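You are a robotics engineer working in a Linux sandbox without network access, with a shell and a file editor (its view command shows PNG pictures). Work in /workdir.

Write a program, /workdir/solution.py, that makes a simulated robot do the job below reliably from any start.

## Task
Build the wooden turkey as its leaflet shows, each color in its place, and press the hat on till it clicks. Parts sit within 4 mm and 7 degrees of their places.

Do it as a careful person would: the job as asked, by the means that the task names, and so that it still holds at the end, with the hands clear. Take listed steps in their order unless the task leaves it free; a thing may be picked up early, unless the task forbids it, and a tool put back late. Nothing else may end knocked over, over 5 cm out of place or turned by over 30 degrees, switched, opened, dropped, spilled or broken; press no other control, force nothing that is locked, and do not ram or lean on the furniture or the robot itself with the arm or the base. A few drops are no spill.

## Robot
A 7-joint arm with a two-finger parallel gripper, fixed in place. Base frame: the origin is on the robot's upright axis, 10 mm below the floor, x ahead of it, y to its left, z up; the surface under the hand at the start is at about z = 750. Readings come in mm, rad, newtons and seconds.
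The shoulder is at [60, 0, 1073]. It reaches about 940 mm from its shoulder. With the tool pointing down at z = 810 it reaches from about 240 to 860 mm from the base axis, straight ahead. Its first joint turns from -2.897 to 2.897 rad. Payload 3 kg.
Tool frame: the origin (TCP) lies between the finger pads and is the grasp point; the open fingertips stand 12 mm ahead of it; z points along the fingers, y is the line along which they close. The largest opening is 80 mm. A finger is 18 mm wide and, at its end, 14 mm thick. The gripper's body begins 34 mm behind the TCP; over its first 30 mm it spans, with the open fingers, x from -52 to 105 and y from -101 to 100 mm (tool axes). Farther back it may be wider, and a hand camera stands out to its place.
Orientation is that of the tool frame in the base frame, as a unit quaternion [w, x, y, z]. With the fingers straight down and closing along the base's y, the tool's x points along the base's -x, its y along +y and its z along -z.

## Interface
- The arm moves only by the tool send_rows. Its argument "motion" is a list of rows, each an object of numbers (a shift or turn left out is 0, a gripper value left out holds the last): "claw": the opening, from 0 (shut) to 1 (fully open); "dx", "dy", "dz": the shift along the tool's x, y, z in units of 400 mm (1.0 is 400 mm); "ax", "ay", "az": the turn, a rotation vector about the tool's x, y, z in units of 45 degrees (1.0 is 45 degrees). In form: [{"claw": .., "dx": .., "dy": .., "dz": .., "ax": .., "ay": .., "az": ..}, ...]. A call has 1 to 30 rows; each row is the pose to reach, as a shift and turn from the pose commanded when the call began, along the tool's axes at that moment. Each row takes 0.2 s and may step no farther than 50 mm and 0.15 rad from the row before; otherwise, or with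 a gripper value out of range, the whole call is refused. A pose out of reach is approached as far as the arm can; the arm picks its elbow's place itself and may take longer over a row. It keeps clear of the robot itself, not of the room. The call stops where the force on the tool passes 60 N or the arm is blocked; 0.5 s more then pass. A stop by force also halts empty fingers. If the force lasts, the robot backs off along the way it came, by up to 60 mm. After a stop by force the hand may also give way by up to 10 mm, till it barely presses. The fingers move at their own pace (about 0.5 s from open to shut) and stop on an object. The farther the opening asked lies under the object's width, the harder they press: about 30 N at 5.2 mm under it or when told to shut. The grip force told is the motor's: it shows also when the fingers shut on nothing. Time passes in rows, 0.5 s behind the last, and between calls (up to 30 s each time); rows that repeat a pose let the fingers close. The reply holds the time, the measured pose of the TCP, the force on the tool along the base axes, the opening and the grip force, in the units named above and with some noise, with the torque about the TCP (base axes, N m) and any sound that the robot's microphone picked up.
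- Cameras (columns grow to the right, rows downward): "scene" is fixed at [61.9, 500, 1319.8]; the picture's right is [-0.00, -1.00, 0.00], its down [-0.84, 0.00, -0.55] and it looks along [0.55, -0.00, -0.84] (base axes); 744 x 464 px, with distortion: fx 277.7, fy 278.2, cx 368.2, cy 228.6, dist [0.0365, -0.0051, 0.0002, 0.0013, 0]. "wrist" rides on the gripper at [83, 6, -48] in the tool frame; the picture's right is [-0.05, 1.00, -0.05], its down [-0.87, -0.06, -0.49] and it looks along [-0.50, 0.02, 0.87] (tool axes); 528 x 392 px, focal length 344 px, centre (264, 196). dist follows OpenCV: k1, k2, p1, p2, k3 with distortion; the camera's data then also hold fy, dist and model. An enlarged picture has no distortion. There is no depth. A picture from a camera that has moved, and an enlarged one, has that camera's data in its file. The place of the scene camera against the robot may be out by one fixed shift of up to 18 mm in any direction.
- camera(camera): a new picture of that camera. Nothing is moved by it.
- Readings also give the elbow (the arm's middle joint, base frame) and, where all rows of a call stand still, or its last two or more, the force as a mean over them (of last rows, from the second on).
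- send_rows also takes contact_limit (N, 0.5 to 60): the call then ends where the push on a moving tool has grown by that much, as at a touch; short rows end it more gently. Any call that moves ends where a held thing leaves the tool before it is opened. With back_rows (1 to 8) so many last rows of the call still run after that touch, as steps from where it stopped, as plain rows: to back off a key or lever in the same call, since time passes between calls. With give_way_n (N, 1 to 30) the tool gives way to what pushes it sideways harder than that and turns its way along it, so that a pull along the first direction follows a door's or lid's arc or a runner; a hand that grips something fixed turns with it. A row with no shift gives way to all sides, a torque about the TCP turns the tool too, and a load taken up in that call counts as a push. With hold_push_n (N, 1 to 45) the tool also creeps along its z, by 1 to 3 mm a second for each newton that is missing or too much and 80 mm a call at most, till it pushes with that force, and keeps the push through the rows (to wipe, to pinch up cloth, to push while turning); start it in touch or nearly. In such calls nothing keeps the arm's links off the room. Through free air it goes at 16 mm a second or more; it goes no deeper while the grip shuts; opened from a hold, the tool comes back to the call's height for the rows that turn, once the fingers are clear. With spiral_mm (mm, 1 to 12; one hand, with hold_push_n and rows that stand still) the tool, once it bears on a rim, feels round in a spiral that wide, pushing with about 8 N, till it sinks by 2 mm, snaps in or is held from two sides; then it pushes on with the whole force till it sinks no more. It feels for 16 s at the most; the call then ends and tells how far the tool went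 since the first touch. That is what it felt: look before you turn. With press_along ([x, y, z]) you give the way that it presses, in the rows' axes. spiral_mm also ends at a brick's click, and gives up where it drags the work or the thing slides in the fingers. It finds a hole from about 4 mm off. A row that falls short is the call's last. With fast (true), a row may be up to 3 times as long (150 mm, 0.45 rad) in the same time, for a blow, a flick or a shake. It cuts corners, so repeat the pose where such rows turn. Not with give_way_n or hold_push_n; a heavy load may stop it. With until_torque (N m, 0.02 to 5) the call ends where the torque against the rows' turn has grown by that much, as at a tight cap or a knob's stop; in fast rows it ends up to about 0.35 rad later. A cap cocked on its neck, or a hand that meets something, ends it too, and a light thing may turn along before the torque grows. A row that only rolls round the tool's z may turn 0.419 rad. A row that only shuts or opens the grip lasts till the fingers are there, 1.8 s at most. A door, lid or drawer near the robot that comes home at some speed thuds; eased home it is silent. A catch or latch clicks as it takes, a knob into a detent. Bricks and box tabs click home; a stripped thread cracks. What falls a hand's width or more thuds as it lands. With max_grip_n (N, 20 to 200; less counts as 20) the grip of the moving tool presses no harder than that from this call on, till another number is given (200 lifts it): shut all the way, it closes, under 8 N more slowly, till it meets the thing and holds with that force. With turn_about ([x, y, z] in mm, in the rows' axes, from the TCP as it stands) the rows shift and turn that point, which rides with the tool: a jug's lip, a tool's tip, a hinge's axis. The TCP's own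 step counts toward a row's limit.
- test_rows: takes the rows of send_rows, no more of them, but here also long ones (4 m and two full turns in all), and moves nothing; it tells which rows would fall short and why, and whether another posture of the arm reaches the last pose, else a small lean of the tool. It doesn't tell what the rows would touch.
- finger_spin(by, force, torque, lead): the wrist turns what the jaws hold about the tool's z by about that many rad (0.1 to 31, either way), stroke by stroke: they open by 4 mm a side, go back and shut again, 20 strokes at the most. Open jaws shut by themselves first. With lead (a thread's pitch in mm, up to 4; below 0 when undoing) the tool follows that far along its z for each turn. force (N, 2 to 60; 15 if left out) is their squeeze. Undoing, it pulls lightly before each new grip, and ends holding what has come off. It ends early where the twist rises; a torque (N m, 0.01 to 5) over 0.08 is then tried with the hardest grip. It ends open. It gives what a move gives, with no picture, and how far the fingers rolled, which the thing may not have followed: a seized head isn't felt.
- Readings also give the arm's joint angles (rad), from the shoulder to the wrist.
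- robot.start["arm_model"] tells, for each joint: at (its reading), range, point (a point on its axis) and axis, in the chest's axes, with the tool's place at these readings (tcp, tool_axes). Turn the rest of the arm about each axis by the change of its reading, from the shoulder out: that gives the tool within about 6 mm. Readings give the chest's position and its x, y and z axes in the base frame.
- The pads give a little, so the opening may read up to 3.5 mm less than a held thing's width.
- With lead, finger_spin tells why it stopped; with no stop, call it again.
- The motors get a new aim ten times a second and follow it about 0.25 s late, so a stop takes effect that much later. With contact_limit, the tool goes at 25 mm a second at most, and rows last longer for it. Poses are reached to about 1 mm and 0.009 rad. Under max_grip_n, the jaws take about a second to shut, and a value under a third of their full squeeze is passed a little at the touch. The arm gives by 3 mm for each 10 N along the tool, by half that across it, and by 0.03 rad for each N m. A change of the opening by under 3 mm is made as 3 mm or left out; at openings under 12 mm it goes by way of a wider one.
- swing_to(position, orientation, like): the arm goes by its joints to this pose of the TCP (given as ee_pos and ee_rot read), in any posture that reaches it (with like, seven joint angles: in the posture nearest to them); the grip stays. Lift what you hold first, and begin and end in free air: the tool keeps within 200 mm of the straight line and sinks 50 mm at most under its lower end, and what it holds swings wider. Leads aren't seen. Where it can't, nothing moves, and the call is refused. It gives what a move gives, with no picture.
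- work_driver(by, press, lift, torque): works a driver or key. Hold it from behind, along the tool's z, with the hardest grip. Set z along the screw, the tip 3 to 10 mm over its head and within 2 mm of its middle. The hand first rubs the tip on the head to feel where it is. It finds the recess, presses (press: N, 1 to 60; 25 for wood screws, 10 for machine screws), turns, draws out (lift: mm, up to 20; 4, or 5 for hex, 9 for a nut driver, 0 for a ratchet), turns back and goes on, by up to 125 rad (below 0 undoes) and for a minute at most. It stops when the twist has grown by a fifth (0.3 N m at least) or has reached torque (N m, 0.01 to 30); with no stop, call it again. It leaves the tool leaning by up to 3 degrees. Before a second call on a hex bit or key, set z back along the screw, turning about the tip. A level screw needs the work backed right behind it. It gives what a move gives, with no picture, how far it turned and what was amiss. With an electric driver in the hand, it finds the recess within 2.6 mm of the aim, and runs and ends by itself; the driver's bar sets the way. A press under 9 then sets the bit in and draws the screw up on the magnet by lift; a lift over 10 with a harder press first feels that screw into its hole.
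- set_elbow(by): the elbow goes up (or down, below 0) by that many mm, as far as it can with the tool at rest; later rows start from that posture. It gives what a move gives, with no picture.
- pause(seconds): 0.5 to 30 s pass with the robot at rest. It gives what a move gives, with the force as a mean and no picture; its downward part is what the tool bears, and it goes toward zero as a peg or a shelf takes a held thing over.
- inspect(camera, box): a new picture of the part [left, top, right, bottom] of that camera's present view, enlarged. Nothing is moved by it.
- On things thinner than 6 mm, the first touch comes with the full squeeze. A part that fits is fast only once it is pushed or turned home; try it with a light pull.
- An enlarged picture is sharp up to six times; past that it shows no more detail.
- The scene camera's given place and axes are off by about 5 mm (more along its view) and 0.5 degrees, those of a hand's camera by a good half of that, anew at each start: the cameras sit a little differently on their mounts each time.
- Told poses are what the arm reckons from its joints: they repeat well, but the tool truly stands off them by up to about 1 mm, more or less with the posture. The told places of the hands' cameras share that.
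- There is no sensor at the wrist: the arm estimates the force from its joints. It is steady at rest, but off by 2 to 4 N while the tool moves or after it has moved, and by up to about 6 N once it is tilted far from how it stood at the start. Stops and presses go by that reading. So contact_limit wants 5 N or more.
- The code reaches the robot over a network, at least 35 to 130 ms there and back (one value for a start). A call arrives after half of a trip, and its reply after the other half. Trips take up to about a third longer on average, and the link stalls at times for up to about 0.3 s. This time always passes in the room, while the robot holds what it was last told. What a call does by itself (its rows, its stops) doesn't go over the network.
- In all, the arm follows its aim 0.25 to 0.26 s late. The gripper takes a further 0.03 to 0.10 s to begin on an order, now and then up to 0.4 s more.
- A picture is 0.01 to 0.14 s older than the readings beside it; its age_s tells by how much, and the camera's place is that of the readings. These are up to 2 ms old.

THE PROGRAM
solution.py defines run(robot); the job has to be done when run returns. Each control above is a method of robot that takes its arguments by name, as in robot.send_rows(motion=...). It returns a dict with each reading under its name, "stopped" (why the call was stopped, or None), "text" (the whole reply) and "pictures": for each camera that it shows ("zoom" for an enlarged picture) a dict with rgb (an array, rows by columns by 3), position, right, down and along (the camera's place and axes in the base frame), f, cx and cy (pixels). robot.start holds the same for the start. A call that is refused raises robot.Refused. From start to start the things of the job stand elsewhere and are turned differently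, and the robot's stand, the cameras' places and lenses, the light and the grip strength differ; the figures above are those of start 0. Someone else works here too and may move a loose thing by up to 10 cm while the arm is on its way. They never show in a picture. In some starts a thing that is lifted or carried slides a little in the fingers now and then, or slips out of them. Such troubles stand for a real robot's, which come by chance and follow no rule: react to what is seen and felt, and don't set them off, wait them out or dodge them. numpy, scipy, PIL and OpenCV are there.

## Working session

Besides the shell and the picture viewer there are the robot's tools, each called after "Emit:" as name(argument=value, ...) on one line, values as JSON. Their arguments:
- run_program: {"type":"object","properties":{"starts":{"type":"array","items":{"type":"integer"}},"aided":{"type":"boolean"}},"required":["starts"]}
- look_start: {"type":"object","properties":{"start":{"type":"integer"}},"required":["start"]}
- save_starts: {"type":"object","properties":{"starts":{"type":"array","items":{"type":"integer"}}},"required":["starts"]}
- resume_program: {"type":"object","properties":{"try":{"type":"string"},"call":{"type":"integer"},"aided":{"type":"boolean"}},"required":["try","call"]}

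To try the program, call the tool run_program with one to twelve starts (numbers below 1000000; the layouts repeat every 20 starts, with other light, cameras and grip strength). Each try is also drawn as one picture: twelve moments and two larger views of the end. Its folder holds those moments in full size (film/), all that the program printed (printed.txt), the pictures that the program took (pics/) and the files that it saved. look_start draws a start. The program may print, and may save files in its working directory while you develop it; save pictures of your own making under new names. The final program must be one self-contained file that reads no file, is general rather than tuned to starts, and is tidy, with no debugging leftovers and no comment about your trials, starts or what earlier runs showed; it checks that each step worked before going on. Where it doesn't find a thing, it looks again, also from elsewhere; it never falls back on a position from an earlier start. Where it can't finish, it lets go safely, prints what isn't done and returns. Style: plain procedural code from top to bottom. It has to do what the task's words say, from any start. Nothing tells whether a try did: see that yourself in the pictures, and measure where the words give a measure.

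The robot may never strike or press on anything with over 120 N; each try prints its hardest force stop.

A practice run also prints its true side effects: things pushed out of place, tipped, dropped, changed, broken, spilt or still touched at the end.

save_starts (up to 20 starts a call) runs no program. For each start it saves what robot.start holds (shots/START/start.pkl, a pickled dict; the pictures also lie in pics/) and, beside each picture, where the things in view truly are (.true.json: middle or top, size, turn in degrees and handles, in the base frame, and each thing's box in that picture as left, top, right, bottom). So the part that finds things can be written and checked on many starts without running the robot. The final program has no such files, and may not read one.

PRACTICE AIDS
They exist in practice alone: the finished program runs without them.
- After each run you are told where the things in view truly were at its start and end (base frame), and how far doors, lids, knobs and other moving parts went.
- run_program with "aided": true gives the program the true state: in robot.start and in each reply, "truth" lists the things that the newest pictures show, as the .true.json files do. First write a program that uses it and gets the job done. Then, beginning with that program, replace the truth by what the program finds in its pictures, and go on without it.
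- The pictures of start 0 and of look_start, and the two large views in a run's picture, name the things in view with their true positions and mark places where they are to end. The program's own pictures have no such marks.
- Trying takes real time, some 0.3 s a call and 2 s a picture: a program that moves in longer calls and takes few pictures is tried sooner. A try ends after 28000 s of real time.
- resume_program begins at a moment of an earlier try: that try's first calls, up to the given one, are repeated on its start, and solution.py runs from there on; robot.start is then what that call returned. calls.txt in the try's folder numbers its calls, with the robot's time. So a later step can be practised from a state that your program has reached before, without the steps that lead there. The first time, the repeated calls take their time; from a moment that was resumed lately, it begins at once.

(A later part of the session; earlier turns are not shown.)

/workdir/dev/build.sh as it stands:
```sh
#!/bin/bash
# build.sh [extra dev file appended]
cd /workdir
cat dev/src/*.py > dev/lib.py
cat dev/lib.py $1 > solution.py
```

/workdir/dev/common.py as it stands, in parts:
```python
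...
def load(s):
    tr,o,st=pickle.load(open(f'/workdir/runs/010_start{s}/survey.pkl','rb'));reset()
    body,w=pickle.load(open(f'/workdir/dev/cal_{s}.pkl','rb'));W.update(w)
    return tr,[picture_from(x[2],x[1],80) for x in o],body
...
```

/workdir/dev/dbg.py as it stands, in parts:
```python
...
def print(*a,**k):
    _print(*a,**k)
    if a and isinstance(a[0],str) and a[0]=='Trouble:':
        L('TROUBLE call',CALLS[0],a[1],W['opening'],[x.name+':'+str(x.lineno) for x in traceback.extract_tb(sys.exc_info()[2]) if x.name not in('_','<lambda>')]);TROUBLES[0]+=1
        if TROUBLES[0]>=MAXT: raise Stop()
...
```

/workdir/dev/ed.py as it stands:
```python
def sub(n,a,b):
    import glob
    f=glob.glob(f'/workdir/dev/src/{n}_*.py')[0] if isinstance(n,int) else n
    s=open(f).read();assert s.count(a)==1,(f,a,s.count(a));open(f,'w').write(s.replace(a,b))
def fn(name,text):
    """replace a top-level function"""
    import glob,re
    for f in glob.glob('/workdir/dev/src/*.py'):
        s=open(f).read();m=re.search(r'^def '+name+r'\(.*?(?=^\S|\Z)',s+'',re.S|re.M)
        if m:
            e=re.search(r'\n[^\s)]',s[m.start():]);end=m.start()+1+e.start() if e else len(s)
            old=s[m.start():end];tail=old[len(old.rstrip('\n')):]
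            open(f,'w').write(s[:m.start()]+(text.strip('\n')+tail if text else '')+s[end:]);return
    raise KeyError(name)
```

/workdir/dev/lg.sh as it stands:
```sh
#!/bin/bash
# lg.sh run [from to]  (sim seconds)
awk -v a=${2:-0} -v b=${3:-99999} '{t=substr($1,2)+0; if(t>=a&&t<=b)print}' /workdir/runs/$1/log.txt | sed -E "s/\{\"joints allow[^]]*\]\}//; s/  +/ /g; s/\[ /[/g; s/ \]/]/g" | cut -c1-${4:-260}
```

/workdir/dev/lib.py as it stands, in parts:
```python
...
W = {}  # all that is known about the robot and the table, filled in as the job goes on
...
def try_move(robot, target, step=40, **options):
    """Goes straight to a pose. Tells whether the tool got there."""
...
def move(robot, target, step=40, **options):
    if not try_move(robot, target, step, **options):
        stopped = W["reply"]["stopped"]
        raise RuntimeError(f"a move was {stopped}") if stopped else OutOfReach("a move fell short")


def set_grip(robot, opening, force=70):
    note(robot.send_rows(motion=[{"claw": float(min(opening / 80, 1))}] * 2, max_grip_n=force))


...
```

```bash
cd /workdir; grep -E "TROUBLE|EXAM|find|DRAG|INWAY|FETCH|PUT|set_in" runs/044_start168/log.txt | head -50 | cut -c1-220
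```

```text
[269|0] TROUBLE call 159 resumed 13.0 ['run:2150']
[352|6] find large red 0.69 (array([331., 539., 742.]), 90)
[368|10] EXAMINE red large 24 [0.82, 0.82, 0.0, 0.82, 0.24, 0.17, 0.08, 0.2] [ 1.3  0.5  0.2  0.  -0.7  0. ] at [330.6 539.1 742.8] lean 90.1
[368|11] DRAG call 238 red large None
[368|12] DRAG call 238 red large (array([344., 553., 758.]), 0, array([15., 37.,  0.]))
[368|13] DRAG call 238 red large (array([344., 553., 758.]), 0, array([15., 37.,  0.]))
[368|13] DRAG call 238 red large None
[368|15] DRAG call 238 red large None
[368|15] INWAY ['red large']
[388|17] FETCH call 247 red large cost 3.4 w 6.0 tilt 36 to holder
[407|17] PUT call 262 red large cost 3.4 to holder
[426|18]   set_in True [ 0.5 -0.1 -1.6] 
[445|19] EXAMINE red large 35 [0.82, 0.82, 0.03, 0.82, 0.22, 0.23, 0.1, 0.26] [-0.1 -0.2  0.1  0.  -0.   0. ] at [330.7 539.2 742.6] lean 90.1
[445|20] DRAG call 284 red large (array([344., 553., 758.]), 0, array([15., 37.,  0.]))
[462|20] TROUBLE call 290 a move fell short 0.0 ['run:2150', 'build:2091', 'advance:2002', 'drag:1723', 'move:733']
[553|26] find large red 0.64 (array([597.,  50., 811.]), 4)
[568|30] EXAMINE red large 60 [0.78, 0.78, 0.05, 0.78, 0.23, 0.21, 0.08, 0.24] [-0.3  0.1  0.1 -0.   0.  -0. ] at [346.5 575.6 742.7] lean 90.1
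[568|31] FETCH call 369 red large cost 4.1 w 45.6 tilt 13 to body
[586|31] PUT call 382 red large cost 4.1 to body
[609|33] PUT call 399 red large cost 2.7 to body
[629|34]   set_in True [ 0.  -0.3 -0.1] 
[649|35] EXAMINE red large 74 [0.85, 0.85, 0.85, 0.06, 0.12, 0.15, 0.17] [ 0.5 -0.2  1.  -0.2 -0.5 -0.2] at [596.9  50.  811.5] lean 3.7
[649|35] FETCH call 423 red large cost 0.2 w 6.0 tilt 15 to body
[667|35] PUT call 436 red large cost 0.2 to body
[689|36]   set_in True [ 0.6  0.6 -0. ] 
[704|37] EXAMINE orange large 83 [0.89, 0.89, 0.89, 0.06, 0.11, 0.11, 0.89] [0.2 0.5 0.9 0.1 0.  0.9] at [210.1 651.6 811.8] lean 1.4
[704|37] FETCH call 459 orange large cost 0.1 w 6.0 tilt 0 to body
[719|37] PUT call 472 orange large cost 0.1 to body
[736|37]   set_in True [-0.   0.8  0.9] 
[753|38] EXAMINE yellow large 92 [0.89, 0.89, 0.89, 0.05, 0.09, 0.11, 0.17] [ 0.  -0.3  0.7 -0.2 -0.2  0.7] at [144.9 708.4 811.7] lean 1.5
[753|39] FETCH call 495 yellow large cost 0.9 w 6.0 tilt 15 to body
[769|39] PUT call 508 yellow large cost 0.9 to body
[789|39]   set_in True [ 0.4 -0.3  1.1] 
```

```bash
cd /workdir; dev/lg.sh 044_start168 445 470 400; sed -n 1710,1726p solution.py; dev/lg.sh 044_start168 586 630 200
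```

```text
[445|19] EXAMINE red large 35 [0.82, 0.82, 0.03, 0.82, 0.22, 0.23, 0.1, 0.26] [-0.1 -0.2 0.1 0. -0. 0.] at [330.7 539.2 742.6] lean 90.1
[445|20] DRAG call 284 red large (array([344., 553., 758.]), 0, array([15., 37., 0.]))
[454|20] PUSH 7 ee_pos: [343.9, 553.7, 758.1] | wrist_force: [-2.8, -0.8, 8.0] | mean force: [-2.32, -0.56, 6.15] | ft_torque: [-0.06, -0.2, 0.29] | gripper_width: 0.0 | grasp_force: 16.1
[457|20] PUSH 7 ee_pos: [359.5, 589.6, 758.1] | wrist_force: [-2.6, -3.8, 7.9] | ft_torque: [0.12, -0.52, -0.05] | gripper_width: 0.0 | grasp_force: 15.9
[460|20] mv [0.3 -1.1 0.] F [-2.6 -3.8 7.9] None 
[462|20] mv [0.2 -1.1 -4.] F [-0.5 0.4 -1.9] None 
[462|20] TROUBLE call 290 a move fell short 0.0 ['run:2150', 'build:2091', 'advance:2002', 'drag:1723', 'move:733']

def drag(robot, part, tool, way):
    """Draws a part that can't be taken where it lies into the open, under a light press of the fingertips."""
    W["failed"].append(tool)  # another touch is tried if this one leaves it where it is
    set_grip(robot, 0)
    travel(robot, shift(0, 0, HOVER) @ tool)
    W["retreat"] = W["aim"]
    move(robot, shift(0, 0, 6) @ tool, 5, contact_limit=9)
    pressing = {"hold_push_n": 7, "press_along": (-tool[2, :3]).tolist()}
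    note(robot.send_rows(motion=[{"dz": 0.0}] * 15, **pressing))
    try_move(robot, shift(way) @ W["aim"], 5.6, contact_limit=16, **pressing)
    place_at(part, shift((W["tool"] - tool)[:3, 3] * (1, 1, 0)) @ part["pose"])
    W["retreat"] = shift(0, 0, HOVER) @ W["aim"]
    move(robot, W["retreat"], 8)
    W["retreat"] = None
    set_grip(robot, 80)

[586|31] hold 63 [0.85, 0.85, 0.85, 0.6] [-0.1 -0.3 -0.3 0.2 -0.4 -1.4] w 44.6 
[586|31] PUT call 382 red large cost 4.1 to body
[592|31] hold 64 [0.96, 0.94, 0.95, 0.22] [4.2 -5.7 0.4 -2.8 -2.2 1.1] w 44.6 UNSURE
[592|31] follow body [64] [] [-0. 0. 0. -0. -0. -0.] 
[592|31] ADV call 386
[594|32] REFUSED swing_to it found no way there; nothing moved [422.5530047184361, 396.13746611473294, 981.4821037059431] [0.6060061341299277, 0.040528155296107635, 0.08169628567920419, 2.356501719083
[602|32] hold 65 [0.93, 0.93, 0.93, 0.92] [0. 0. 0. -0. 0. -0.] w 44.6 
[608|33] hold 67 [0.96, 0.95, 0.96, 0.89] [0.4 0.6 -0.2 0.2 -0.2 1.1] w 44.6 
[609|33] MEASURE 68 [0.96, 0.96, 0.97] [0.4 -0.2 -1.1 -0.9 -0.1 -0.1] 
[609|33] PUT call 399 red large cost 2.7 to body
[616|34] hold 69 [0.95, 0.95, 0.95, 0.85] [-0.3 -0.9 -0.2 0. 0. -0.2] w 44.6 
[616|34] follow body [69] [] [-0. 0. 0. -0. -0. -0.] 
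[621|34] hold 70 [0.93, 0.94, 0.94, 0.93] [0. -0. 0. 0. 0. 0.] w 44.6 
[621|34] follow body [69, 70] [0.85, 0.85] [0.4 -1.3 1. -0. -0. 0.1] 
[629|34] hold 71 [0.95, 0.95, 0.95, 0.95] [0. -0. 0. 0. 0. 0.] w 44.6 
[629|34] follow body [71] [0.86, 0.86] [0.2 -0.2 0.1 0. -0. 0.3] 
[629|34] set_in True [0. -0.3 -0.1] 
[629|34] release F [-0.4 1.8 3.7]
```

```bash
cd /workdir/dev; cat > /tmp/e.py <<'E'
from ed import *
sub(6,'''    move(robot, W["retreat"], 8)
    W["retreat"] = None
    set_grip(robot, 80)''','''    try_move(robot, W["retreat"], 8)
    W.update(retreat=None, aim=W["tool"])
    set_grip(robot, 80)''')
E
PYTHONPATH=$PYTHONPATH:. python /tmp/e.py; cd ..; cat > dev/before.py <<'E'
# pictures just before each survey of a run without the wrapper
import sys,glob,json,cv2,numpy as np
rows=[]
for run in sys.argv[1:]:
    F=sorted(glob.glob(f'runs/{run}/pics/*_zoom.json'),key=lambda f:int(f.split('/')[-1].split('_')[0]))
    J=[json.load(open(f)) for f in F];f=np.array([j.get('f',j.get('fx')) for j in J]);wide=np.abs(f-f[0])<1
    for i in range(40,len(F)-10):
        if wide[i:i+10].all() and not wide[i-1]:
            print(run,F[i-4:i]);rows.append(np.hstack([cv2.resize(cv2.imread(x[:-4]+'png'),(396,294)) for x in F[i-4:i]]))
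cv2.imwrite('view/s.png',np.vstack(rows))
E
python dev/before.py 041_start162 041_start171 041_start173
```

```text
041_start162 ['runs/041_start162/pics/790_zoom.json', 'runs/041_start162/pics/793_zoom.json', 'runs/041_start162/pics/796_zoom.json', 'runs/041_start162/pics/800_zoom.json']
041_start171 ['runs/041_start171/pics/751_zoom.json', 'runs/041_start171/pics/754_zoom.json', 'runs/041_start171/pics/757_zoom.json', 'runs/041_start171/pics/761_zoom.json']
041_start173 ['runs/041_start173/pics/807_zoom.json', 'runs/041_start173/pics/809_zoom.json', 'runs/041_start173/pics/812_zoom.json', 'runs/041_start173/pics/814_zoom.json']
041_start173 ['runs/041_start173/pics/903_zoom.json', 'runs/041_start173/pics/906_zoom.json', 'runs/041_start173/pics/912_zoom.json', 'runs/041_start173/pics/915_zoom.json']
```

View /workdir/view/s.png

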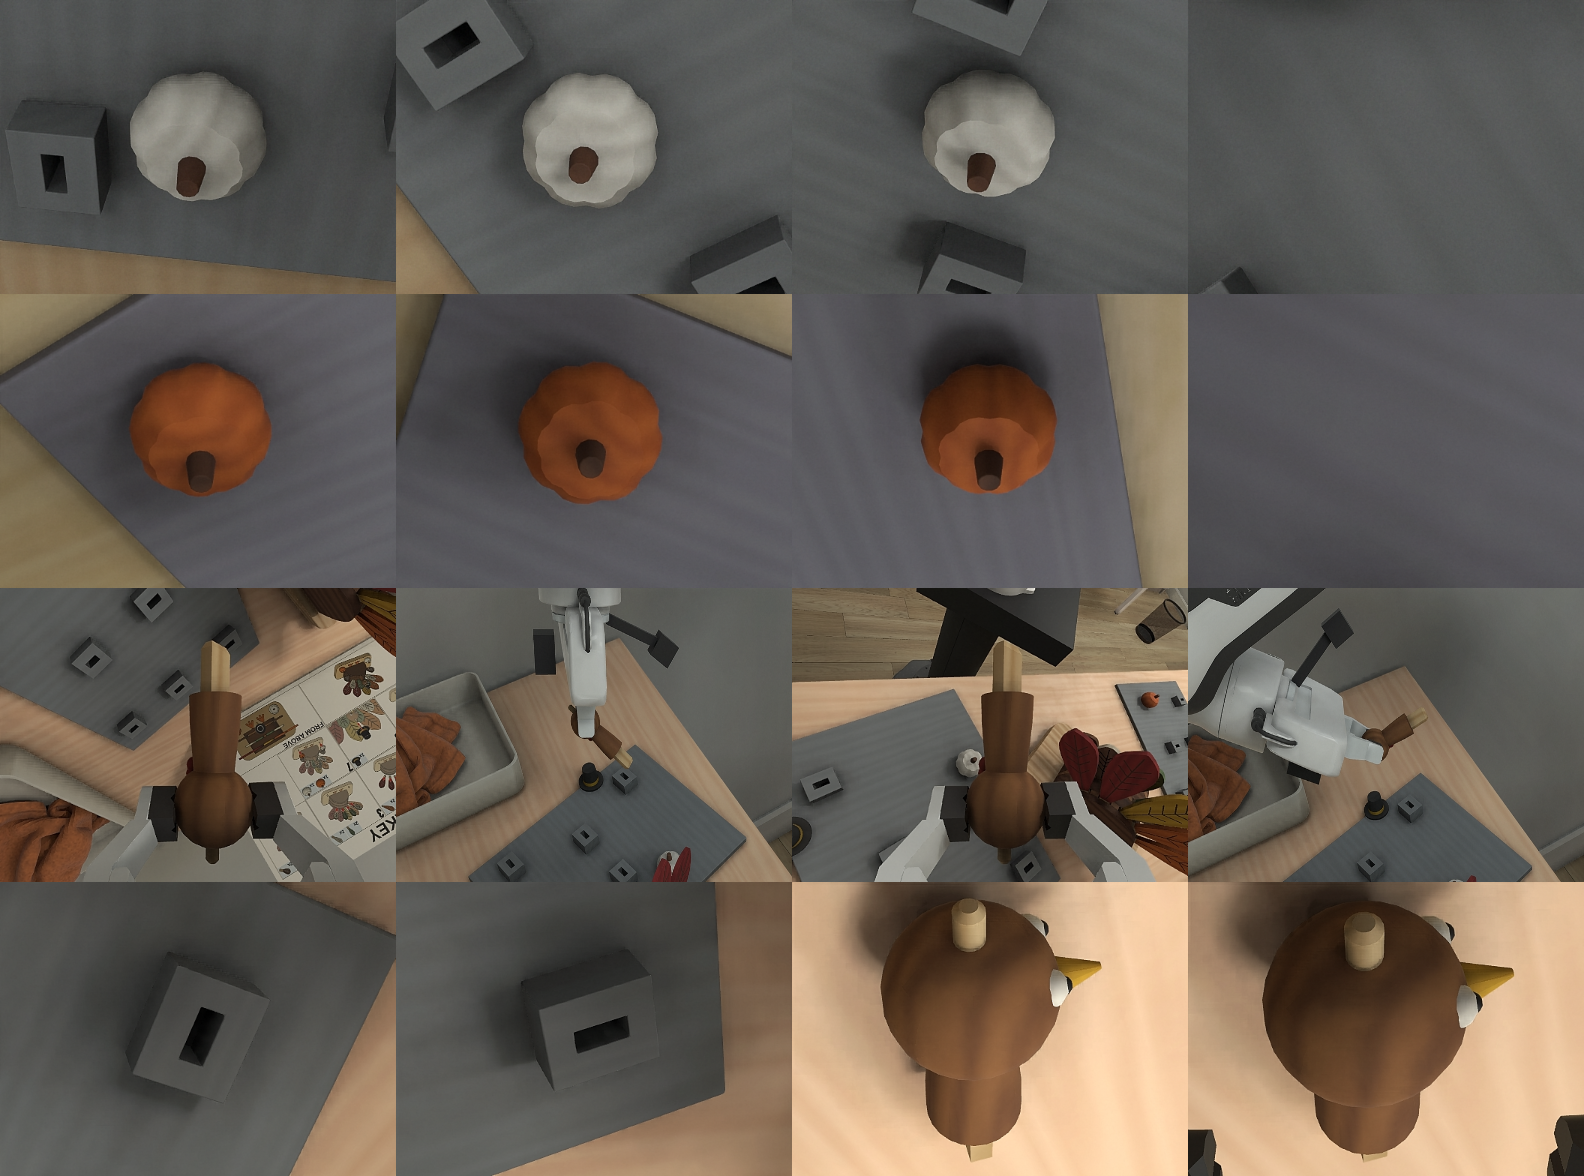

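```bash
cd /workdir; dev/build.sh; python -c "import solution"; awk 'length>120' solution.py; rm -rf __pycache__; cp -r dev/src bak/src_ctx10_b; cp solution.py bak/solution_ctx10_b.py
```

```text
(no output)
```

Emit:
run_program(starts=[181,183,184,185,192,195,198,199,202,206,207,208])

```text
start 181: the program ran to its end; ended at 1277 s after 755 calls; force stops 0; side effects: none; picture: runs/045_start181/film.png
truly, at the start (base frame, mm): turkey body middle [559.0, 131.0, 788.0], turned -159.0 degrees; large red feather middle [411.0, 484.0, 809.0], turned -70.0 degrees; large orange feather middle [523.0, 479.0, 809.0], turned -70.0 degrees; large yellow feather middle [493.0, 560.0, 809.0], turned -70.0 degrees; large red feather middle [553.0, 398.0, 809.0], turned -70.0 degrees; large orange feather middle [441.0, 402.0, 809.0], turned -70.0 degrees; small green feather middle [626.0, 38.0, 790.0], turned 130.0 degrees; small cream feather middle [674.0, -63.0, 790.0], turned -62.0 degrees; small green feather middle [539.0, -217.0, 790.0], turned 134.0 degrees; small cream feather middle [270.0, 490.0, 790.0], turned 108.0 degrees; turkey wing middle [543.0, -75.0, 780.0], turned 131.0 degrees; turkey wing middle [721.0, -117.0, 780.0], turned -54.0 degrees; turkey head middle [583.0, -16.0, 760.0], turned -6.0 degrees; orange pumpkin middle [334.0, 320.0, 764.0], turned -102.0 degrees; white pumpkin middle [528.0, -135.0, 764.0], turned 147.0 degrees; turkey hat middle [445.0, -221.0, 759.0], turned 55.0 degrees
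truly, at the end (base frame, mm): turkey body middle [561.0, 133.0, 788.0], turned -159.0 degrees; large red feather middle [536.0, 69.0, 870.0], turned 21.0 degrees; large orange feather middle [623.0, 102.0, 870.0], turned -159.0 degrees; large yellow feather middle [580.0, 83.0, 881.0], turned -159.0 degrees; large red feather middle [657.0, 115.0, 843.0], turned -159.0 degrees; large orange feather middle [502.0, 56.0, 843.0], turned 21.0 degrees; small green feather middle [551.0, 103.0, 859.0], turned 21.0 degrees; small cream feather middle [519.0, 91.0, 843.0], turned 21.0 degrees; small green feather middle [621.0, 130.0, 843.0], turned 21.0 degrees; small cream feather middle [589.0, 118.0, 859.0], turned 21.0 degrees; turkey wing middle [622.0, 165.0, 813.0], turned 21.0 degrees; turkey wing middle [494.0, 117.0, 813.0], turned -159.0 degrees; turkey head middle [557.0, 146.0, 866.0], turned -159.0 degrees; orange pumpkin middle [625.0, 207.0, 778.0], turned -91.0 degrees; white pumpkin middle [465.0, 146.0, 778.0], turned -42.0 degrees; turkey hat middle [559.0, 141.0, 919.0], turned 37.0 degrees
The turkey is built.

start 183: the program ran to its end; ended at 1207 s after 788 calls; force stops 0; side effects: none; picture: runs/045_start183/film.png
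truly, at the start (base frame, mm): turkey body middle [556.0, 202.0, 796.0], turned 100.0 degrees; large red feather middle [364.0, 481.0, 817.0], turned -60.0 degrees; large orange feather middle [407.0, 406.0, 817.0], turned -60.0 degrees; large yellow feather middle [433.0, 569.0, 817.0], turned -60.0 degrees; large red feather middle [518.0, 420.0, 817.0], turned -60.0 degrees; large orange feather middle [475.0, 495.0, 817.0], turned -60.0 degrees; small cream feather middle [711.0, 56.0, 798.0], turned 131.0 degrees; small green feather middle [835.0, -59.0, 798.0], turned 129.0 degrees; small green feather middle [667.0, -189.0, 798.0], turned -51.0 degrees; small cream feather middle [677.0, -53.0, 798.0], turned 145.0 degrees; turkey wing middle [253.0, 453.0, 788.0], turned 120.0 degrees; turkey wing middle [762.0, 30.0, 788.0], turned -64.0 degrees; turkey head middle [768.0, -99.0, 768.0], turned -72.0 degrees; orange pumpkin middle [626.0, -74.0, 771.0], turned -84.0 degrees; white pumpkin middle [627.0, -281.0, 766.0], turned 73.0 degrees; turkey hat middle [313.0, 318.0, 766.0], turned 52.0 degrees
truly, at the end (base frame, mm): turkey body middle [555.0, 202.0, 796.0], turned 100.0 degrees; large red feather middle [498.0, 239.0, 878.0], turned -80.0 degrees; large orange feather middle [514.0, 147.0, 878.0], turned 100.0 degrees; large yellow feather middle [504.0, 193.0, 888.0], turned -80.0 degrees; large red feather middle [519.0, 112.0, 850.0], turned 100.0 degrees; large orange feather middle [492.0, 275.0, 850.0], turned -80.0 degrees; small cream feather middle [523.0, 251.0, 851.0], turned -80.0 degrees; small green feather middle [536.0, 178.0, 867.0], turned 100.0 degrees; small green feather middle [528.0, 218.0, 867.0], turned 100.0 degrees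; small cream feather middle [541.0, 145.0, 851.0], turned -80.0 degrees; turkey wing middle [576.0, 136.0, 821.0], turned 100.0 degrees; turkey wing middle [552.0, 270.0, 821.0], turned 100.0 degrees; turkey head middle [569.0, 204.0, 873.0], turned 101.0 degrees; orange pumpkin middle [615.0, 126.0, 785.0], turned -108.0 degrees; white pumpkin middle [587.0, 293.0, 785.0], turned 73.0 degrees; turkey hat middle [564.0, 203.0, 926.0], turned 13.0 degrees
The turkey is built.

start 184: the program ran to its end; ended at 1429 s after 872 calls; force stops 0; side effects: none; picture: runs/045_start184/film.png
truly, at the start (base frame, mm): turkey body middle [423.0, 499.0, 790.0], turned -120.0 degrees; large red feather middle [290.0, 646.0, 810.0], turned -31.0 degrees; large orange feather middle [217.0, 688.0, 810.0], turned -31.0 degrees; large yellow feather middle [145.0, 731.0, 810.0], turned -31.0 degrees; large red feather middle [127.0, 620.0, 810.0], turned -31.0 degrees; large orange feather middle [202.0, 579.0, 810.0], turned -31.0 degrees; small green feather middle [613.0, 302.0, 791.0], turned 165.0 degrees; small cream feather middle [658.0, 403.0, 791.0], turned -17.0 degrees; small green feather middle [701.0, 167.0, 791.0], turned -15.0 degrees; small cream feather middle [48.0, 545.0, 791.0], turned -31.0 degrees; turkey wing middle [605.0, 382.0, 782.0], turned -34.0 degrees; turkey wing middle [761.0, 348.0, 782.0], turned -25.0 degrees; turkey head middle [756.0, 271.0, 762.0], turned 159.0 degrees; orange pumpkin middle [169.0, 469.0, 766.0], turned -136.0 degrees; white pumpkin middle [692.0, 341.0, 766.0], turned 89.0 degrees; turkey hat middle [575.0, 218.0, 761.0], turned 26.0 degrees
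truly, at the end (base frame, mm): turkey body middle [448.0, 411.0, 790.0], turned -118.0 degrees; large red feather middle [530.0, 459.0, 843.0], turned -118.0 degrees; large orange feather middle [453.0, 316.0, 843.0], turned -118.0 degrees; large yellow feather middle [492.0, 388.0, 880.0], turned -118.0 degrees; large red feather middle [470.0, 348.0, 870.0], turned -118.0 degrees; large orange feather middle [513.0, 428.0, 870.0], turned -118.0 degrees; small green feather middle [459.0, 383.0, 859.0], turned 62.0 degrees; small cream feather middle [443.0, 354.0, 844.0], turned 62.0 degrees; small green feather middle [494.0, 447.0, 844.0], turned -118.0 degrees; small cream feather middle [478.0, 418.0, 859.0], turned -118.0 degrees; turkey wing middle [472.0, 474.0, 814.0], turned -118.0 degrees; turkey wing middle [409.0, 356.0, 814.0], turned -118.0 degrees; turkey head middle [436.0, 417.0, 866.0], turned -117.0 degrees; orange pumpkin middle [448.0, 506.0, 779.0], turned -116.0 degrees; white pumpkin middle [369.0, 359.0, 779.0], turned -91.0 degrees; turkey hat middle [440.0, 415.0, 917.0], turned -122.0 degrees
Trouble: the body is not where it was thought to be
The turkey is built.

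start 185: the program ran to its end; ended at 1341 s after 854 calls; force stops 0; side effects: none; picture: runs/045_start185/film.png
truly, at the start (base frame, mm): turkey body middle [538.0, 217.0, 785.0], turned 60.0 degrees; large orange feather middle [377.0, 462.0, 805.0], turned -58.0 degrees; large red feather middle [270.0, 443.0, 805.0], turned -58.0 degrees; large yellow feather middle [333.0, 531.0, 805.0], turned -58.0 degrees; large red feather middle [421.0, 392.0, 805.0], turned -58.0 degrees; large orange feather middle [315.0, 373.0, 805.0], turned -58.0 degrees; small green feather middle [724.0, -21.0, 787.0], turned 139.0 degrees; small cream feather middle [191.0, 416.0, 787.0], turned 106.0 degrees; small cream feather middle [770.0, -71.0, 787.0], turned 150.0 degrees; small green feather middle [651.0, -175.0, 787.0], turned -36.0 degrees; turkey wing middle [665.0, 66.0, 777.0], turned 136.0 degrees; turkey wing middle [626.0, -35.0, 777.0], turned -44.0 degrees; turkey head middle [637.0, -109.0, 758.0], turned 157.0 degrees; white pumpkin middle [244.0, 298.0, 761.0], turned 104.0 degrees; orange pumpkin middle [539.0, -77.0, 761.0], turned 0.0 degrees; turkey hat middle [617.0, -236.0, 757.0], turned 172.0 degrees
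truly, at the end (base frame, mm): turkey body middle [506.0, 158.0, 785.0], turned 61.0 degrees; large orange feather middle [503.0, 251.0, 837.0], turned -119.0 degrees; large red feather middle [441.0, 143.0, 864.0], turned -119.0 degrees; large yellow feather middle [464.0, 183.0, 874.0], turned -119.0 degrees; large red feather middle [485.0, 222.0, 864.0], turned -119.0 degrees; large orange feather middle [424.0, 113.0, 837.0], turned 61.0 degrees; small green feather middle [511.0, 215.0, 838.0], turned 61.0 degrees; small cream feather middle [495.0, 187.0, 853.0], turned 61.0 degrees; small cream feather middle [477.0, 153.0, 853.0], turned -119.0 degrees; small green feather middle [460.0, 124.0, 838.0], turned 61.0 degrees; turkey wing middle [481.0, 97.0, 809.0], turned 61.0 degrees; turkey wing middle [545.0, 212.0, 809.0], turned 61.0 degrees; turkey head middle [516.0, 153.0, 860.0], turned 60.0 degrees; white pumpkin middle [505.0, 66.0, 775.0], turned -7.0 degrees; orange pumpkin middle [584.0, 208.0, 775.0], turned -16.0 degrees; turkey hat middle [511.0, 156.0, 910.0], turned 71.0 degrees
Trouble: the white pumpkin is not under the hand
The turkey is built.

start 192: the program ran to its end; ended at 1388 s after 847 calls; force stops 0; side effects: none; picture: runs/045_start192/film.png
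truly, at the start (base frame, mm): turkey body middle [534.0, 431.0, 789.0], turned -156.0 degrees; large orange feather middle [249.0, 552.0, 809.0], turned -37.0 degrees; large orange feather middle [275.0, 656.0, 809.0], turned -37.0 degrees; large yellow feather middle [210.0, 705.0, 809.0], turned -37.0 degrees; large red feather middle [183.0, 601.0, 809.0], turned -37.0 degrees; large red feather middle [341.0, 606.0, 809.0], turned -37.0 degrees; small cream feather middle [850.0, 276.0, 791.0], turned 145.0 degrees; small green feather middle [675.0, 255.0, 791.0], turned 141.0 degrees; small green feather middle [783.0, 324.0, 791.0], turned 145.0 degrees; small cream feather middle [708.0, 97.0, 791.0], turned 153.0 degrees; turkey wing middle [112.0, 514.0, 781.0], turned 156.0 degrees; turkey wing middle [703.0, 352.0, 781.0], turned 155.0 degrees; turkey head middle [718.0, 206.0, 765.0], turned -13.0 degrees; white pumpkin middle [648.0, 160.0, 766.0], turned -19.0 degrees; orange pumpkin middle [211.0, 441.0, 766.0], turned -40.0 degrees; turkey hat middle [764.0, 292.0, 761.0], turned -128.0 degrees
truly, at the end (base frame, mm): turkey body middle [389.0, 365.0, 789.0], turned -156.0 degrees; large orange feather middle [481.0, 354.0, 841.0], turned -156.0 degrees; large orange feather middle [450.0, 340.0, 867.0], turned -156.0 degrees; large yellow feather middle [410.0, 319.0, 877.0], turned -156.0 degrees; large red feather middle [369.0, 303.0, 867.0], turned 24.0 degrees; large red feather middle [337.0, 290.0, 841.0], turned -156.0 degrees; small cream feather middle [352.0, 323.0, 841.0], turned 24.0 degrees; small green feather middle [416.0, 352.0, 856.0], turned -156.0 degrees; small green feather middle [381.0, 336.0, 856.0], turned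 -156.0 degrees; small cream feather middle [446.0, 365.0, 841.0], turned 24.0 degrees; turkey wing middle [445.0, 399.0, 812.0], turned -156.0 degrees; turkey wing middle [327.0, 345.0, 812.0], turned 24.0 degrees; turkey head middle [384.0, 377.0, 863.0], turned -153.0 degrees; white pumpkin middle [444.0, 438.0, 779.0], turned 22.0 degrees; orange pumpkin middle [297.0, 371.0, 779.0], turned 62.0 degrees; turkey hat middle [386.0, 373.0, 913.0], turned -117.0 degrees
Trouble: the orange pumpkin is not under the hand
The turkey is built.

start 195: the program ran to its end; ended at 2488 s after 1518 calls; force stops 0; side effects: none; picture: runs/045_start195/film.png
truly, at the start (base frame, mm): turkey body middle [479.0, 166.0, 789.0], turned 51.0 degrees; large orange feather middle [336.0, 375.0, 809.0], turned -54.0 degrees; large orange feather middle [392.0, 468.0, 809.0], turned -54.0 degrees; large yellow feather middle [344.0, 535.0, 809.0], turned -54.0 degrees; large red feather middle [286.0, 443.0, 809.0], turned -54.0 degrees; large red feather middle [441.0, 400.0, 809.0], turned -54.0 degrees; small cream feather middle [628.0, -241.0, 790.0], turned -59.0 degrees; small green feather middle [791.0, -100.0, 790.0], turned -55.0 degrees; small green feather middle [630.0, -80.0, 790.0], turned 140.0 degrees; small cream feather middle [742.0, -33.0, 790.0], turned 126.0 degrees; turkey wing middle [165.0, 396.0, 781.0], turned 123.0 degrees; turkey wing middle [692.0, 34.0, 781.0], turned -54.0 degrees; turkey head middle [693.0, -43.0, 761.0], turned 162.0 degrees; white pumpkin middle [754.0, -164.0, 765.0], turned -165.0 degrees; orange pumpkin middle [252.0, 284.0, 765.0], turned -42.0 degrees; turkey hat middle [690.0, -206.0,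 760.0], turned -28.0 degrees
truly, at the end (base frame, mm): turkey body middle [479.0, 166.0, 789.0], turned 51.0 degrees; large orange feather middle [392.0, 133.0, 841.0], turned -129.0 degrees; large orange feather middle [412.0, 161.0, 868.0], turned 51.0 degrees; large yellow feather middle [439.0, 197.0, 878.0], turned -129.0 degrees; large red feather middle [469.0, 232.0, 868.0], turned -129.0 degrees; large red feather middle [491.0, 259.0, 841.0], turned -129.0 degrees; small cream feather middle [428.0, 139.0, 842.0], turned 51.0 degrees; small green feather middle [448.0, 165.0, 857.0], turned -129.0 degrees; small green feather middle [473.0, 196.0, 857.0], turned -129.0 degrees; small cream feather middle [494.0, 221.0, 842.0], turned 51.0 degrees; turkey wing middle [527.0, 212.0, 813.0], turned -129.0 degrees; turkey wing middle [444.0, 109.0, 813.0], turned -129.0 degrees; turkey head middle [489.0, 157.0, 864.0], turned 50.0 degrees; white pumpkin middle [462.0, 74.0, 779.0], turned -7.0 degrees; orange pumpkin middle [565.0, 202.0, 779.0], turned -131.0 degrees; turkey hat middle [485.0, 160.0, 915.0], turned -9.0 degrees
Trouble: the orange large slipped out of the fingers
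Trouble: the green small slipped out of the fingers
Trouble: the brown head slipped out of the fingers
Trouble: the fingers missed the brown head
Trouble: the brown head slipped out of the fingers
The turkey is built.

start 198: the program ran to its end; ended at 1809 s after 1116 calls; force stops 0; side effects: none; picture: runs/045_start198/film.png
truly, at the start (base frame, mm): turkey body middle [494.0, 272.0, 780.0], turned -64.0 degrees; large red feather middle [287.0, 535.0, 799.0], turned -56.0 degrees; large orange feather middle [438.0, 487.0, 799.0], turned -56.0 degrees; large yellow feather middle [345.0, 622.0, 799.0], turned -56.0 degrees; large red feather middle [333.0, 466.0, 799.0], turned -56.0 degrees; large orange feather middle [393.0, 555.0, 799.0], turned -56.0 degrees; small cream feather middle [696.0, 64.0, 781.0], turned -58.0 degrees; small green feather middle [740.0, -6.0, 781.0], turned 122.0 degrees; small green feather middle [653.0, 133.0, 781.0], turned -58.0 degrees; small cream feather middle [568.0, -83.0, 781.0], turned -58.0 degrees; turkey wing middle [183.0, 501.0, 772.0], turned -56.0 degrees; turkey wing middle [590.0, 47.0, 772.0], turned -58.0 degrees; turkey head middle [640.0, -131.0, 747.0], turned 90.0 degrees; white pumpkin middle [643.0, 34.0, 756.0], turned 166.0 degrees; orange pumpkin middle [240.0, 405.0, 756.0], turned 178.0 degrees; turkey hat middle [492.0, -52.0, 751.0], turned 18.0 degrees
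truly, at the end (base frame, mm): turkey body middle [495.0, 273.0, 780.0], turned -64.0 degrees; large red feather middle [558.0, 254.0, 858.0], turned 116.0 degrees; large orange feather middle [519.0, 334.0, 858.0], turned 116.0 degrees; large yellow feather middle [538.0, 294.0, 867.0], turned -63.0 degrees; large red feather middle [503.0, 365.0, 831.0], turned -64.0 degrees; large orange feather middle [574.0, 224.0, 831.0], turned 116.0 degrees; small cream feather middle [492.0, 329.0, 832.0], turned 116.0 degrees; small green feather middle [507.0, 300.0, 847.0], turned 116.0 degrees; small green feather middle [524.0, 266.0, 847.0], turned -64.0 degrees; small cream feather middle [538.0, 237.0, 832.0], turned -64.0 degrees; turkey wing middle [459.0, 328.0, 803.0], turned 116.0 degrees; turkey wing middle [517.0, 211.0, 803.0], turned -64.0 degrees; turkey head middle [483.0, 267.0, 853.0], turned -64.0 degrees; white pumpkin middle [420.0, 325.0, 769.0], turned 44.0 degrees; orange pumpkin middle [492.0, 181.0, 769.0], turned 14.0 degrees; turkey hat middle [487.0, 269.0, 904.0], turned -5.0 degrees
The turkey is built.

start 199: the program ran to its end; ended at 1218 s after 791 calls; force stops 0; side effects: none; picture: runs/045_start199/film.png
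truly, at the start (base frame, mm): turkey body middle [494.0, 421.0, 797.0], turned 115.0 degrees; large red feather middle [239.0, 637.0, 818.0], turned -53.0 degrees; large orange feather middle [291.0, 567.0, 818.0], turned -53.0 degrees; large yellow feather middle [297.0, 733.0, 818.0], turned -53.0 degrees; large red feather middle [400.0, 595.0, 818.0], turned -53.0 degrees; large orange feather middle [349.0, 664.0, 818.0], turned -53.0 degrees; small cream feather middle [597.0, 8.0, 799.0], turned 132.0 degrees; small green feather middle [110.0, 587.0, 799.0], turned -70.0 degrees; small green feather middle [642.0, 274.0, 799.0], turned -48.0 degrees; small cream feather middle [740.0, 138.0, 799.0], turned -40.0 degrees; turkey wing middle [573.0, 165.0, 789.0], turned 116.0 degrees; turkey wing middle [701.0, 236.0, 789.0], turned -63.0 degrees; turkey head middle [616.0, 102.0, 769.0], turned -23.0 degrees; white pumpkin middle [649.0, 219.0, 772.0], turned -23.0 degrees; orange pumpkin middle [640.0, 20.0, 772.0], turned 149.0 degrees; turkey hat middle [211.0, 496.0, 768.0], turned 137.0 degrees
truly, at the end (base frame, mm): turkey body middle [457.0, 405.0, 797.0], turned 114.0 degrees; large red feather middle [392.0, 427.0, 879.0], turned -66.0 degrees; large orange feather middle [430.0, 341.0, 879.0], turned -66.0 degrees; large yellow feather middle [409.0, 383.0, 889.0], turned -66.0 degrees; large red feather middle [445.0, 309.0, 851.0], turned 114.0 degrees; large orange feather middle [377.0, 460.0, 851.0], turned -66.0 degrees; small cream feather middle [458.0, 346.0, 852.0], turned 114.0 degrees; small green feather middle [427.0, 414.0, 868.0], turned -66.0 degrees; small green feather middle [444.0, 377.0, 868.0], turned 114.0 degrees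; small cream feather middle [413.0, 445.0, 852.0], turned -66.0 degrees; turkey wing middle [494.0, 346.0, 822.0], turned 114.0 degrees; turkey wing middle [437.0, 471.0, 822.0], turned 114.0 degrees; turkey head middle [470.0, 411.0, 875.0], turned 114.0 degrees; white pumpkin middle [535.0, 347.0, 786.0], turned -9.0 degrees; orange pumpkin middle [465.0, 502.0, 786.0], turned -147.0 degrees; turkey hat middle [465.0, 409.0, 928.0], turned 168.0 degrees
The turkey is built.

start 202: the program ran to its end; ended at 1366 s after 800 calls; force stops 0; side effects: none; picture: runs/045_start202/film.png
truly, at the start (base frame, mm): turkey body middle [651.0, 110.0, 787.0], turned -164.0 degrees; large red feather middle [466.0, 443.0, 807.0], turned -77.0 degrees; large orange feather middle [485.0, 364.0, 807.0], turned -77.0 degrees; large yellow feather middle [551.0, 504.0, 807.0], turned -77.0 degrees; large red feather middle [589.0, 348.0, 807.0], turned -77.0 degrees; large orange feather middle [570.0, 426.0, 807.0], turned -77.0 degrees; small cream feather middle [752.0, -153.0, 789.0], turned -74.0 degrees; small green feather middle [753.0, -241.0, 789.0], turned 103.0 degrees; small green feather middle [693.0, -88.0, 789.0], turned -69.0 degrees; small cream feather middle [344.0, 467.0, 789.0], turned -75.0 degrees; turkey wing middle [632.0, -144.0, 779.0], turned -78.0 degrees; turkey wing middle [539.0, -289.0, 779.0], turned 99.0 degrees; turkey head middle [630.0, -396.0, 751.0], turned -70.0 degrees; white pumpkin middle [594.0, -254.0, 764.0], turned 115.0 degrees; orange pumpkin middle [368.0, 318.0, 764.0], turned -21.0 degrees; turkey hat middle [701.0, -256.0, 760.0], turned 57.0 degrees
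truly, at the end (base frame, mm): turkey body middle [585.0, 92.0, 787.0], turned -164.0 degrees; large red feather middle [556.0, 35.0, 864.0], turned 16.0 degrees; large orange feather middle [523.0, 26.0, 838.0], turned 16.0 degrees; large yellow feather middle [598.0, 45.0, 873.0], turned -164.0 degrees; large red feather middle [672.0, 68.0, 838.0], turned -164.0 degrees; large orange feather middle [640.0, 58.0, 864.0], turned -164.0 degrees; small cream feather middle [542.0, 57.0, 838.0], turned 16.0 degrees; small green feather middle [573.0, 65.0, 853.0], turned 16.0 degrees; small green feather middle [609.0, 76.0, 853.0], turned -164.0 degrees; small cream feather middle [640.0, 84.0, 838.0], turned 16.0 degrees; turkey wing middle [521.0, 83.0, 810.0], turned 16.0 degrees; turkey wing middle [644.0, 117.0, 810.0], turned -164.0 degrees; turkey head middle [581.0, 105.0, 859.0], turned -164.0 degrees; white pumpkin middle [649.0, 155.0, 777.0], turned -71.0 degrees; orange pumpkin middle [497.0, 112.0, 777.0], turned 73.0 degrees; turkey hat middle [582.0, 103.0, 909.0], turned -89.0 degrees
The turkey is built.

start 206: the program ran to its end; ended at 1764 s after 1122 calls; force stops 0; side effects: none; picture: runs/045_start206/film.png
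truly, at the start (base frame, mm): turkey body middle [425.0, 396.0, 778.0], turned -121.0 degrees; large red feather middle [149.0, 646.0, 798.0], turned -44.0 degrees; large orange feather middle [208.0, 589.0, 798.0], turned -44.0 degrees; large yellow feather middle [188.0, 745.0, 798.0], turned -44.0 degrees; large red feather middle [305.0, 632.0, 798.0], turned -44.0 degrees; large orange feather middle [247.0, 688.0, 798.0], turned -44.0 degrees; small cream feather middle [698.0, 166.0, 780.0], turned 149.0 degrees; small green feather middle [571.0, 37.0, 780.0], turned -42.0 degrees; small green feather middle [36.0, 582.0, 780.0], turned -51.0 degrees; small cream feather middle [532.0, 211.0, 780.0], turned 126.0 degrees; turkey wing middle [627.0, 235.0, 770.0], turned -34.0 degrees; turkey wing middle [610.0, 279.0, 770.0], turned -57.0 degrees; turkey head middle [514.0, 16.0, 748.0], turned -34.0 degrees; white pumpkin middle [674.0, 54.0, 748.0], turned -7.0 degrees; orange pumpkin middle [123.0, 487.0, 755.0], turned 22.0 degrees; turkey hat middle [469.0, 88.0, 750.0], turned -20.0 degrees
truly, at the end (base frame, mm): turkey body middle [411.0, 359.0, 778.0], turned -141.0 degrees; large red feather middle [407.0, 294.0, 856.0], turned 39.0 degrees; large orange feather middle [477.0, 349.0, 856.0], turned -141.0 degrees; large yellow feather middle [442.0, 320.0, 866.0], turned -141.0 degrees; large red feather middle [502.0, 372.0, 830.0], turned -141.0 degrees; large orange feather middle [381.0, 272.0, 830.0], turned 39.0 degrees; small cream feather middle [386.0, 309.0, 830.0], turned -141.0 degrees; small green feather middle [440.0, 354.0, 845.0], turned -141.0 degrees; small green feather middle [410.0, 330.0, 845.0], turned -141.0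 degrees; small cream feather middle [466.0, 373.0, 830.0], turned -141.0 degrees; turkey wing middle [356.0, 325.0, 802.0], turned 39.0 degrees; turkey wing middle [456.0, 407.0, 802.0], turned -141.0 degrees; turkey head middle [403.0, 369.0, 852.0], turned -141.0 degrees; white pumpkin middle [446.0, 444.0, 768.0], turned -24.0 degrees; orange pumpkin middle [321.0, 343.0, 768.0], turned 62.0 degrees; turkey hat middle [406.0, 366.0, 902.0], turned -28.0 degrees
Trouble: the red large slipped out of the fingers
Trouble: the yellow large slipped out of the fingers
Trouble: the body is not where it was
The turkey is built.

start 207: the program ran to its end; ended at 1773 s after 1063 calls; force stops 0; side effects: none; picture: runs/045_start207/film.png
truly, at the start (base frame, mm): turkey body middle [519.0, 178.0, 780.0], turned -144.0 degrees; large orange feather middle [391.0, 588.0, 801.0], turned -58.0 degrees; large red feather middle [328.0, 499.0, 801.0], turned -58.0 degrees; large yellow feather middle [435.0, 517.0, 801.0], turned -58.0 degrees; large red feather middle [480.0, 447.0, 801.0], turned -58.0 degrees; large orange feather middle [373.0, 428.0, 801.0], turned -58.0 degrees; small green feather middle [738.0, 35.0, 782.0], turned 119.0 degrees; small cream feather middle [714.0, 106.0, 782.0], turned -57.0 degrees; small cream feather middle [618.0, -157.0, 782.0], turned 112.0 degrees; small green feather middle [222.0, 467.0, 782.0], turned 122.0 degrees; turkey wing middle [804.0, -33.0, 772.0], turned 123.0 degrees; turkey wing middle [652.0, 17.0, 772.0], turned 123.0 degrees; turkey head middle [747.0, -55.0, 753.0], turned -99.0 degrees; white pumpkin middle [590.0, -36.0, 757.0], turned -12.0 degrees; orange pumpkin middle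 [304.0, 351.0, 757.0], turned 121.0 degrees; turkey hat middle [693.0, -151.0, 752.0], turned -163.0 degrees
truly, at the end (base frame, mm): turkey body middle [552.0, 201.0, 780.0], turned -144.0 degrees; large orange feather middle [515.0, 115.0, 833.0], turned -144.0 degrees; large red feather middle [544.0, 135.0, 859.0], turned -144.0 degrees; large yellow feather middle [580.0, 161.0, 869.0], turned -144.0 degrees; large red feather middle [617.0, 188.0, 859.0], turned -144.0 degrees; large orange feather middle [645.0, 208.0, 833.0], turned -144.0 degrees; small green feather middle [523.0, 152.0, 833.0], turned -144.0 degrees; small cream feather middle [581.0, 193.0, 849.0], turned -144.0 degrees; small cream feather middle [549.0, 171.0, 849.0], turned 36.0 degrees; small green feather middle [608.0, 213.0, 833.0], turned -144.0 degrees; turkey wing middle [493.0, 170.0, 804.0], turned 36.0 degrees; turkey wing middle [601.0, 246.0, 804.0], turned 36.0 degrees; turkey head middle [544.0, 212.0, 855.0], turned -144.0 degrees; white pumpkin middle [592.0, 285.0, 770.0], turned 93.0 degrees; orange pumpkin middle [460.0, 189.0, 770.0], turned -152.0 degrees; turkey hat middle [547.0, 208.0, 906.0], turned -135.0 degrees
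Trouble: the brown head slipped out of the fingers
Trouble: the black hat slipped out of the fingers
The turkey is built.

start 208: the program ran to its end; ended at 1643 s after 1041 calls; force stops 0; side effects: none; picture: runs/045_start208/film.png
truly, at the start (base frame, mm): turkey body middle [405.0, 420.0, 791.0], turned 122.0 degrees; large orange feather middle [176.0, 544.0, 812.0], turned -41.0 degrees; large red feather middle [277.0, 595.0, 812.0], turned -41.0 degrees; large yellow feather middle [146.0, 709.0, 812.0], turned -41.0 degrees; large orange feather middle [211.0, 652.0, 812.0], turned -41.0 degrees; large red feather middle [109.0, 602.0, 812.0], turned -41.0 degrees; small green feather middle [543.0, 198.0, 793.0], turned 155.0 degrees; small green feather middle [13.0, 538.0, 793.0], turned -40.0 degrees; small cream feather middle [652.0, 275.0, 793.0], turned 146.0 degrees; small cream feather middle [580.0, 323.0, 793.0], turned 146.0 degrees; turkey wing middle [742.0, 211.0, 783.0], turned -20.0 degrees; turkey wing middle [597.0, 75.0, 783.0], turned 141.0 degrees; turkey head middle [603.0, 134.0, 762.0], turned 7.0 degrees; orange pumpkin middle [108.0, 442.0, 766.0], turned -41.0 degrees; white pumpkin middle [482.0, 148.0, 766.0], turned -29.0 degrees; turkey hat middle [563.0, 20.0, 761.0], turned -75.0 degrees
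truly, at the end (base frame, mm): turkey body middle [405.0, 420.0, 791.0], turned 122.0 degrees; large orange feather middle [406.0, 322.0, 846.0], turned 122.0 degrees; large red feather middle [318.0, 464.0, 846.0], turned -58.0 degrees; large yellow feather middle [362.0, 393.0, 884.0], turned -58.0 degrees; large orange feather middle [337.0, 433.0, 873.0], turned -58.0 degrees; large red feather middle [387.0, 353.0, 873.0], turned 122.0 degrees; small green feather middle [395.0, 390.0, 862.0], turned 122.0 degrees; small green feather middle [413.0, 361.0, 846.0], turned -58.0 degrees; small cream feather middle [356.0, 454.0, 846.0], turned -58.0 degrees; small cream feather middle [374.0, 425.0, 862.0], turned -58.0 degrees; turkey wing middle [376.0, 483.0, 816.0], turned -58.0 degrees; turkey wing middle [449.0, 366.0, 816.0], turned 122.0 degrees; turkey head middle [417.0, 428.0, 869.0], turned 123.0 degrees; orange pumpkin middle [490.0, 372.0, 780.0], turned -121.0 degrees; white pumpkin middle [399.0, 517.0, 780.0], turned 40.0 degrees; turkey hat middle [413.0, 425.0, 922.0], turned 70.0 degrees
Trouble: the red large slipped out of the fingers
The turkey is built.
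```

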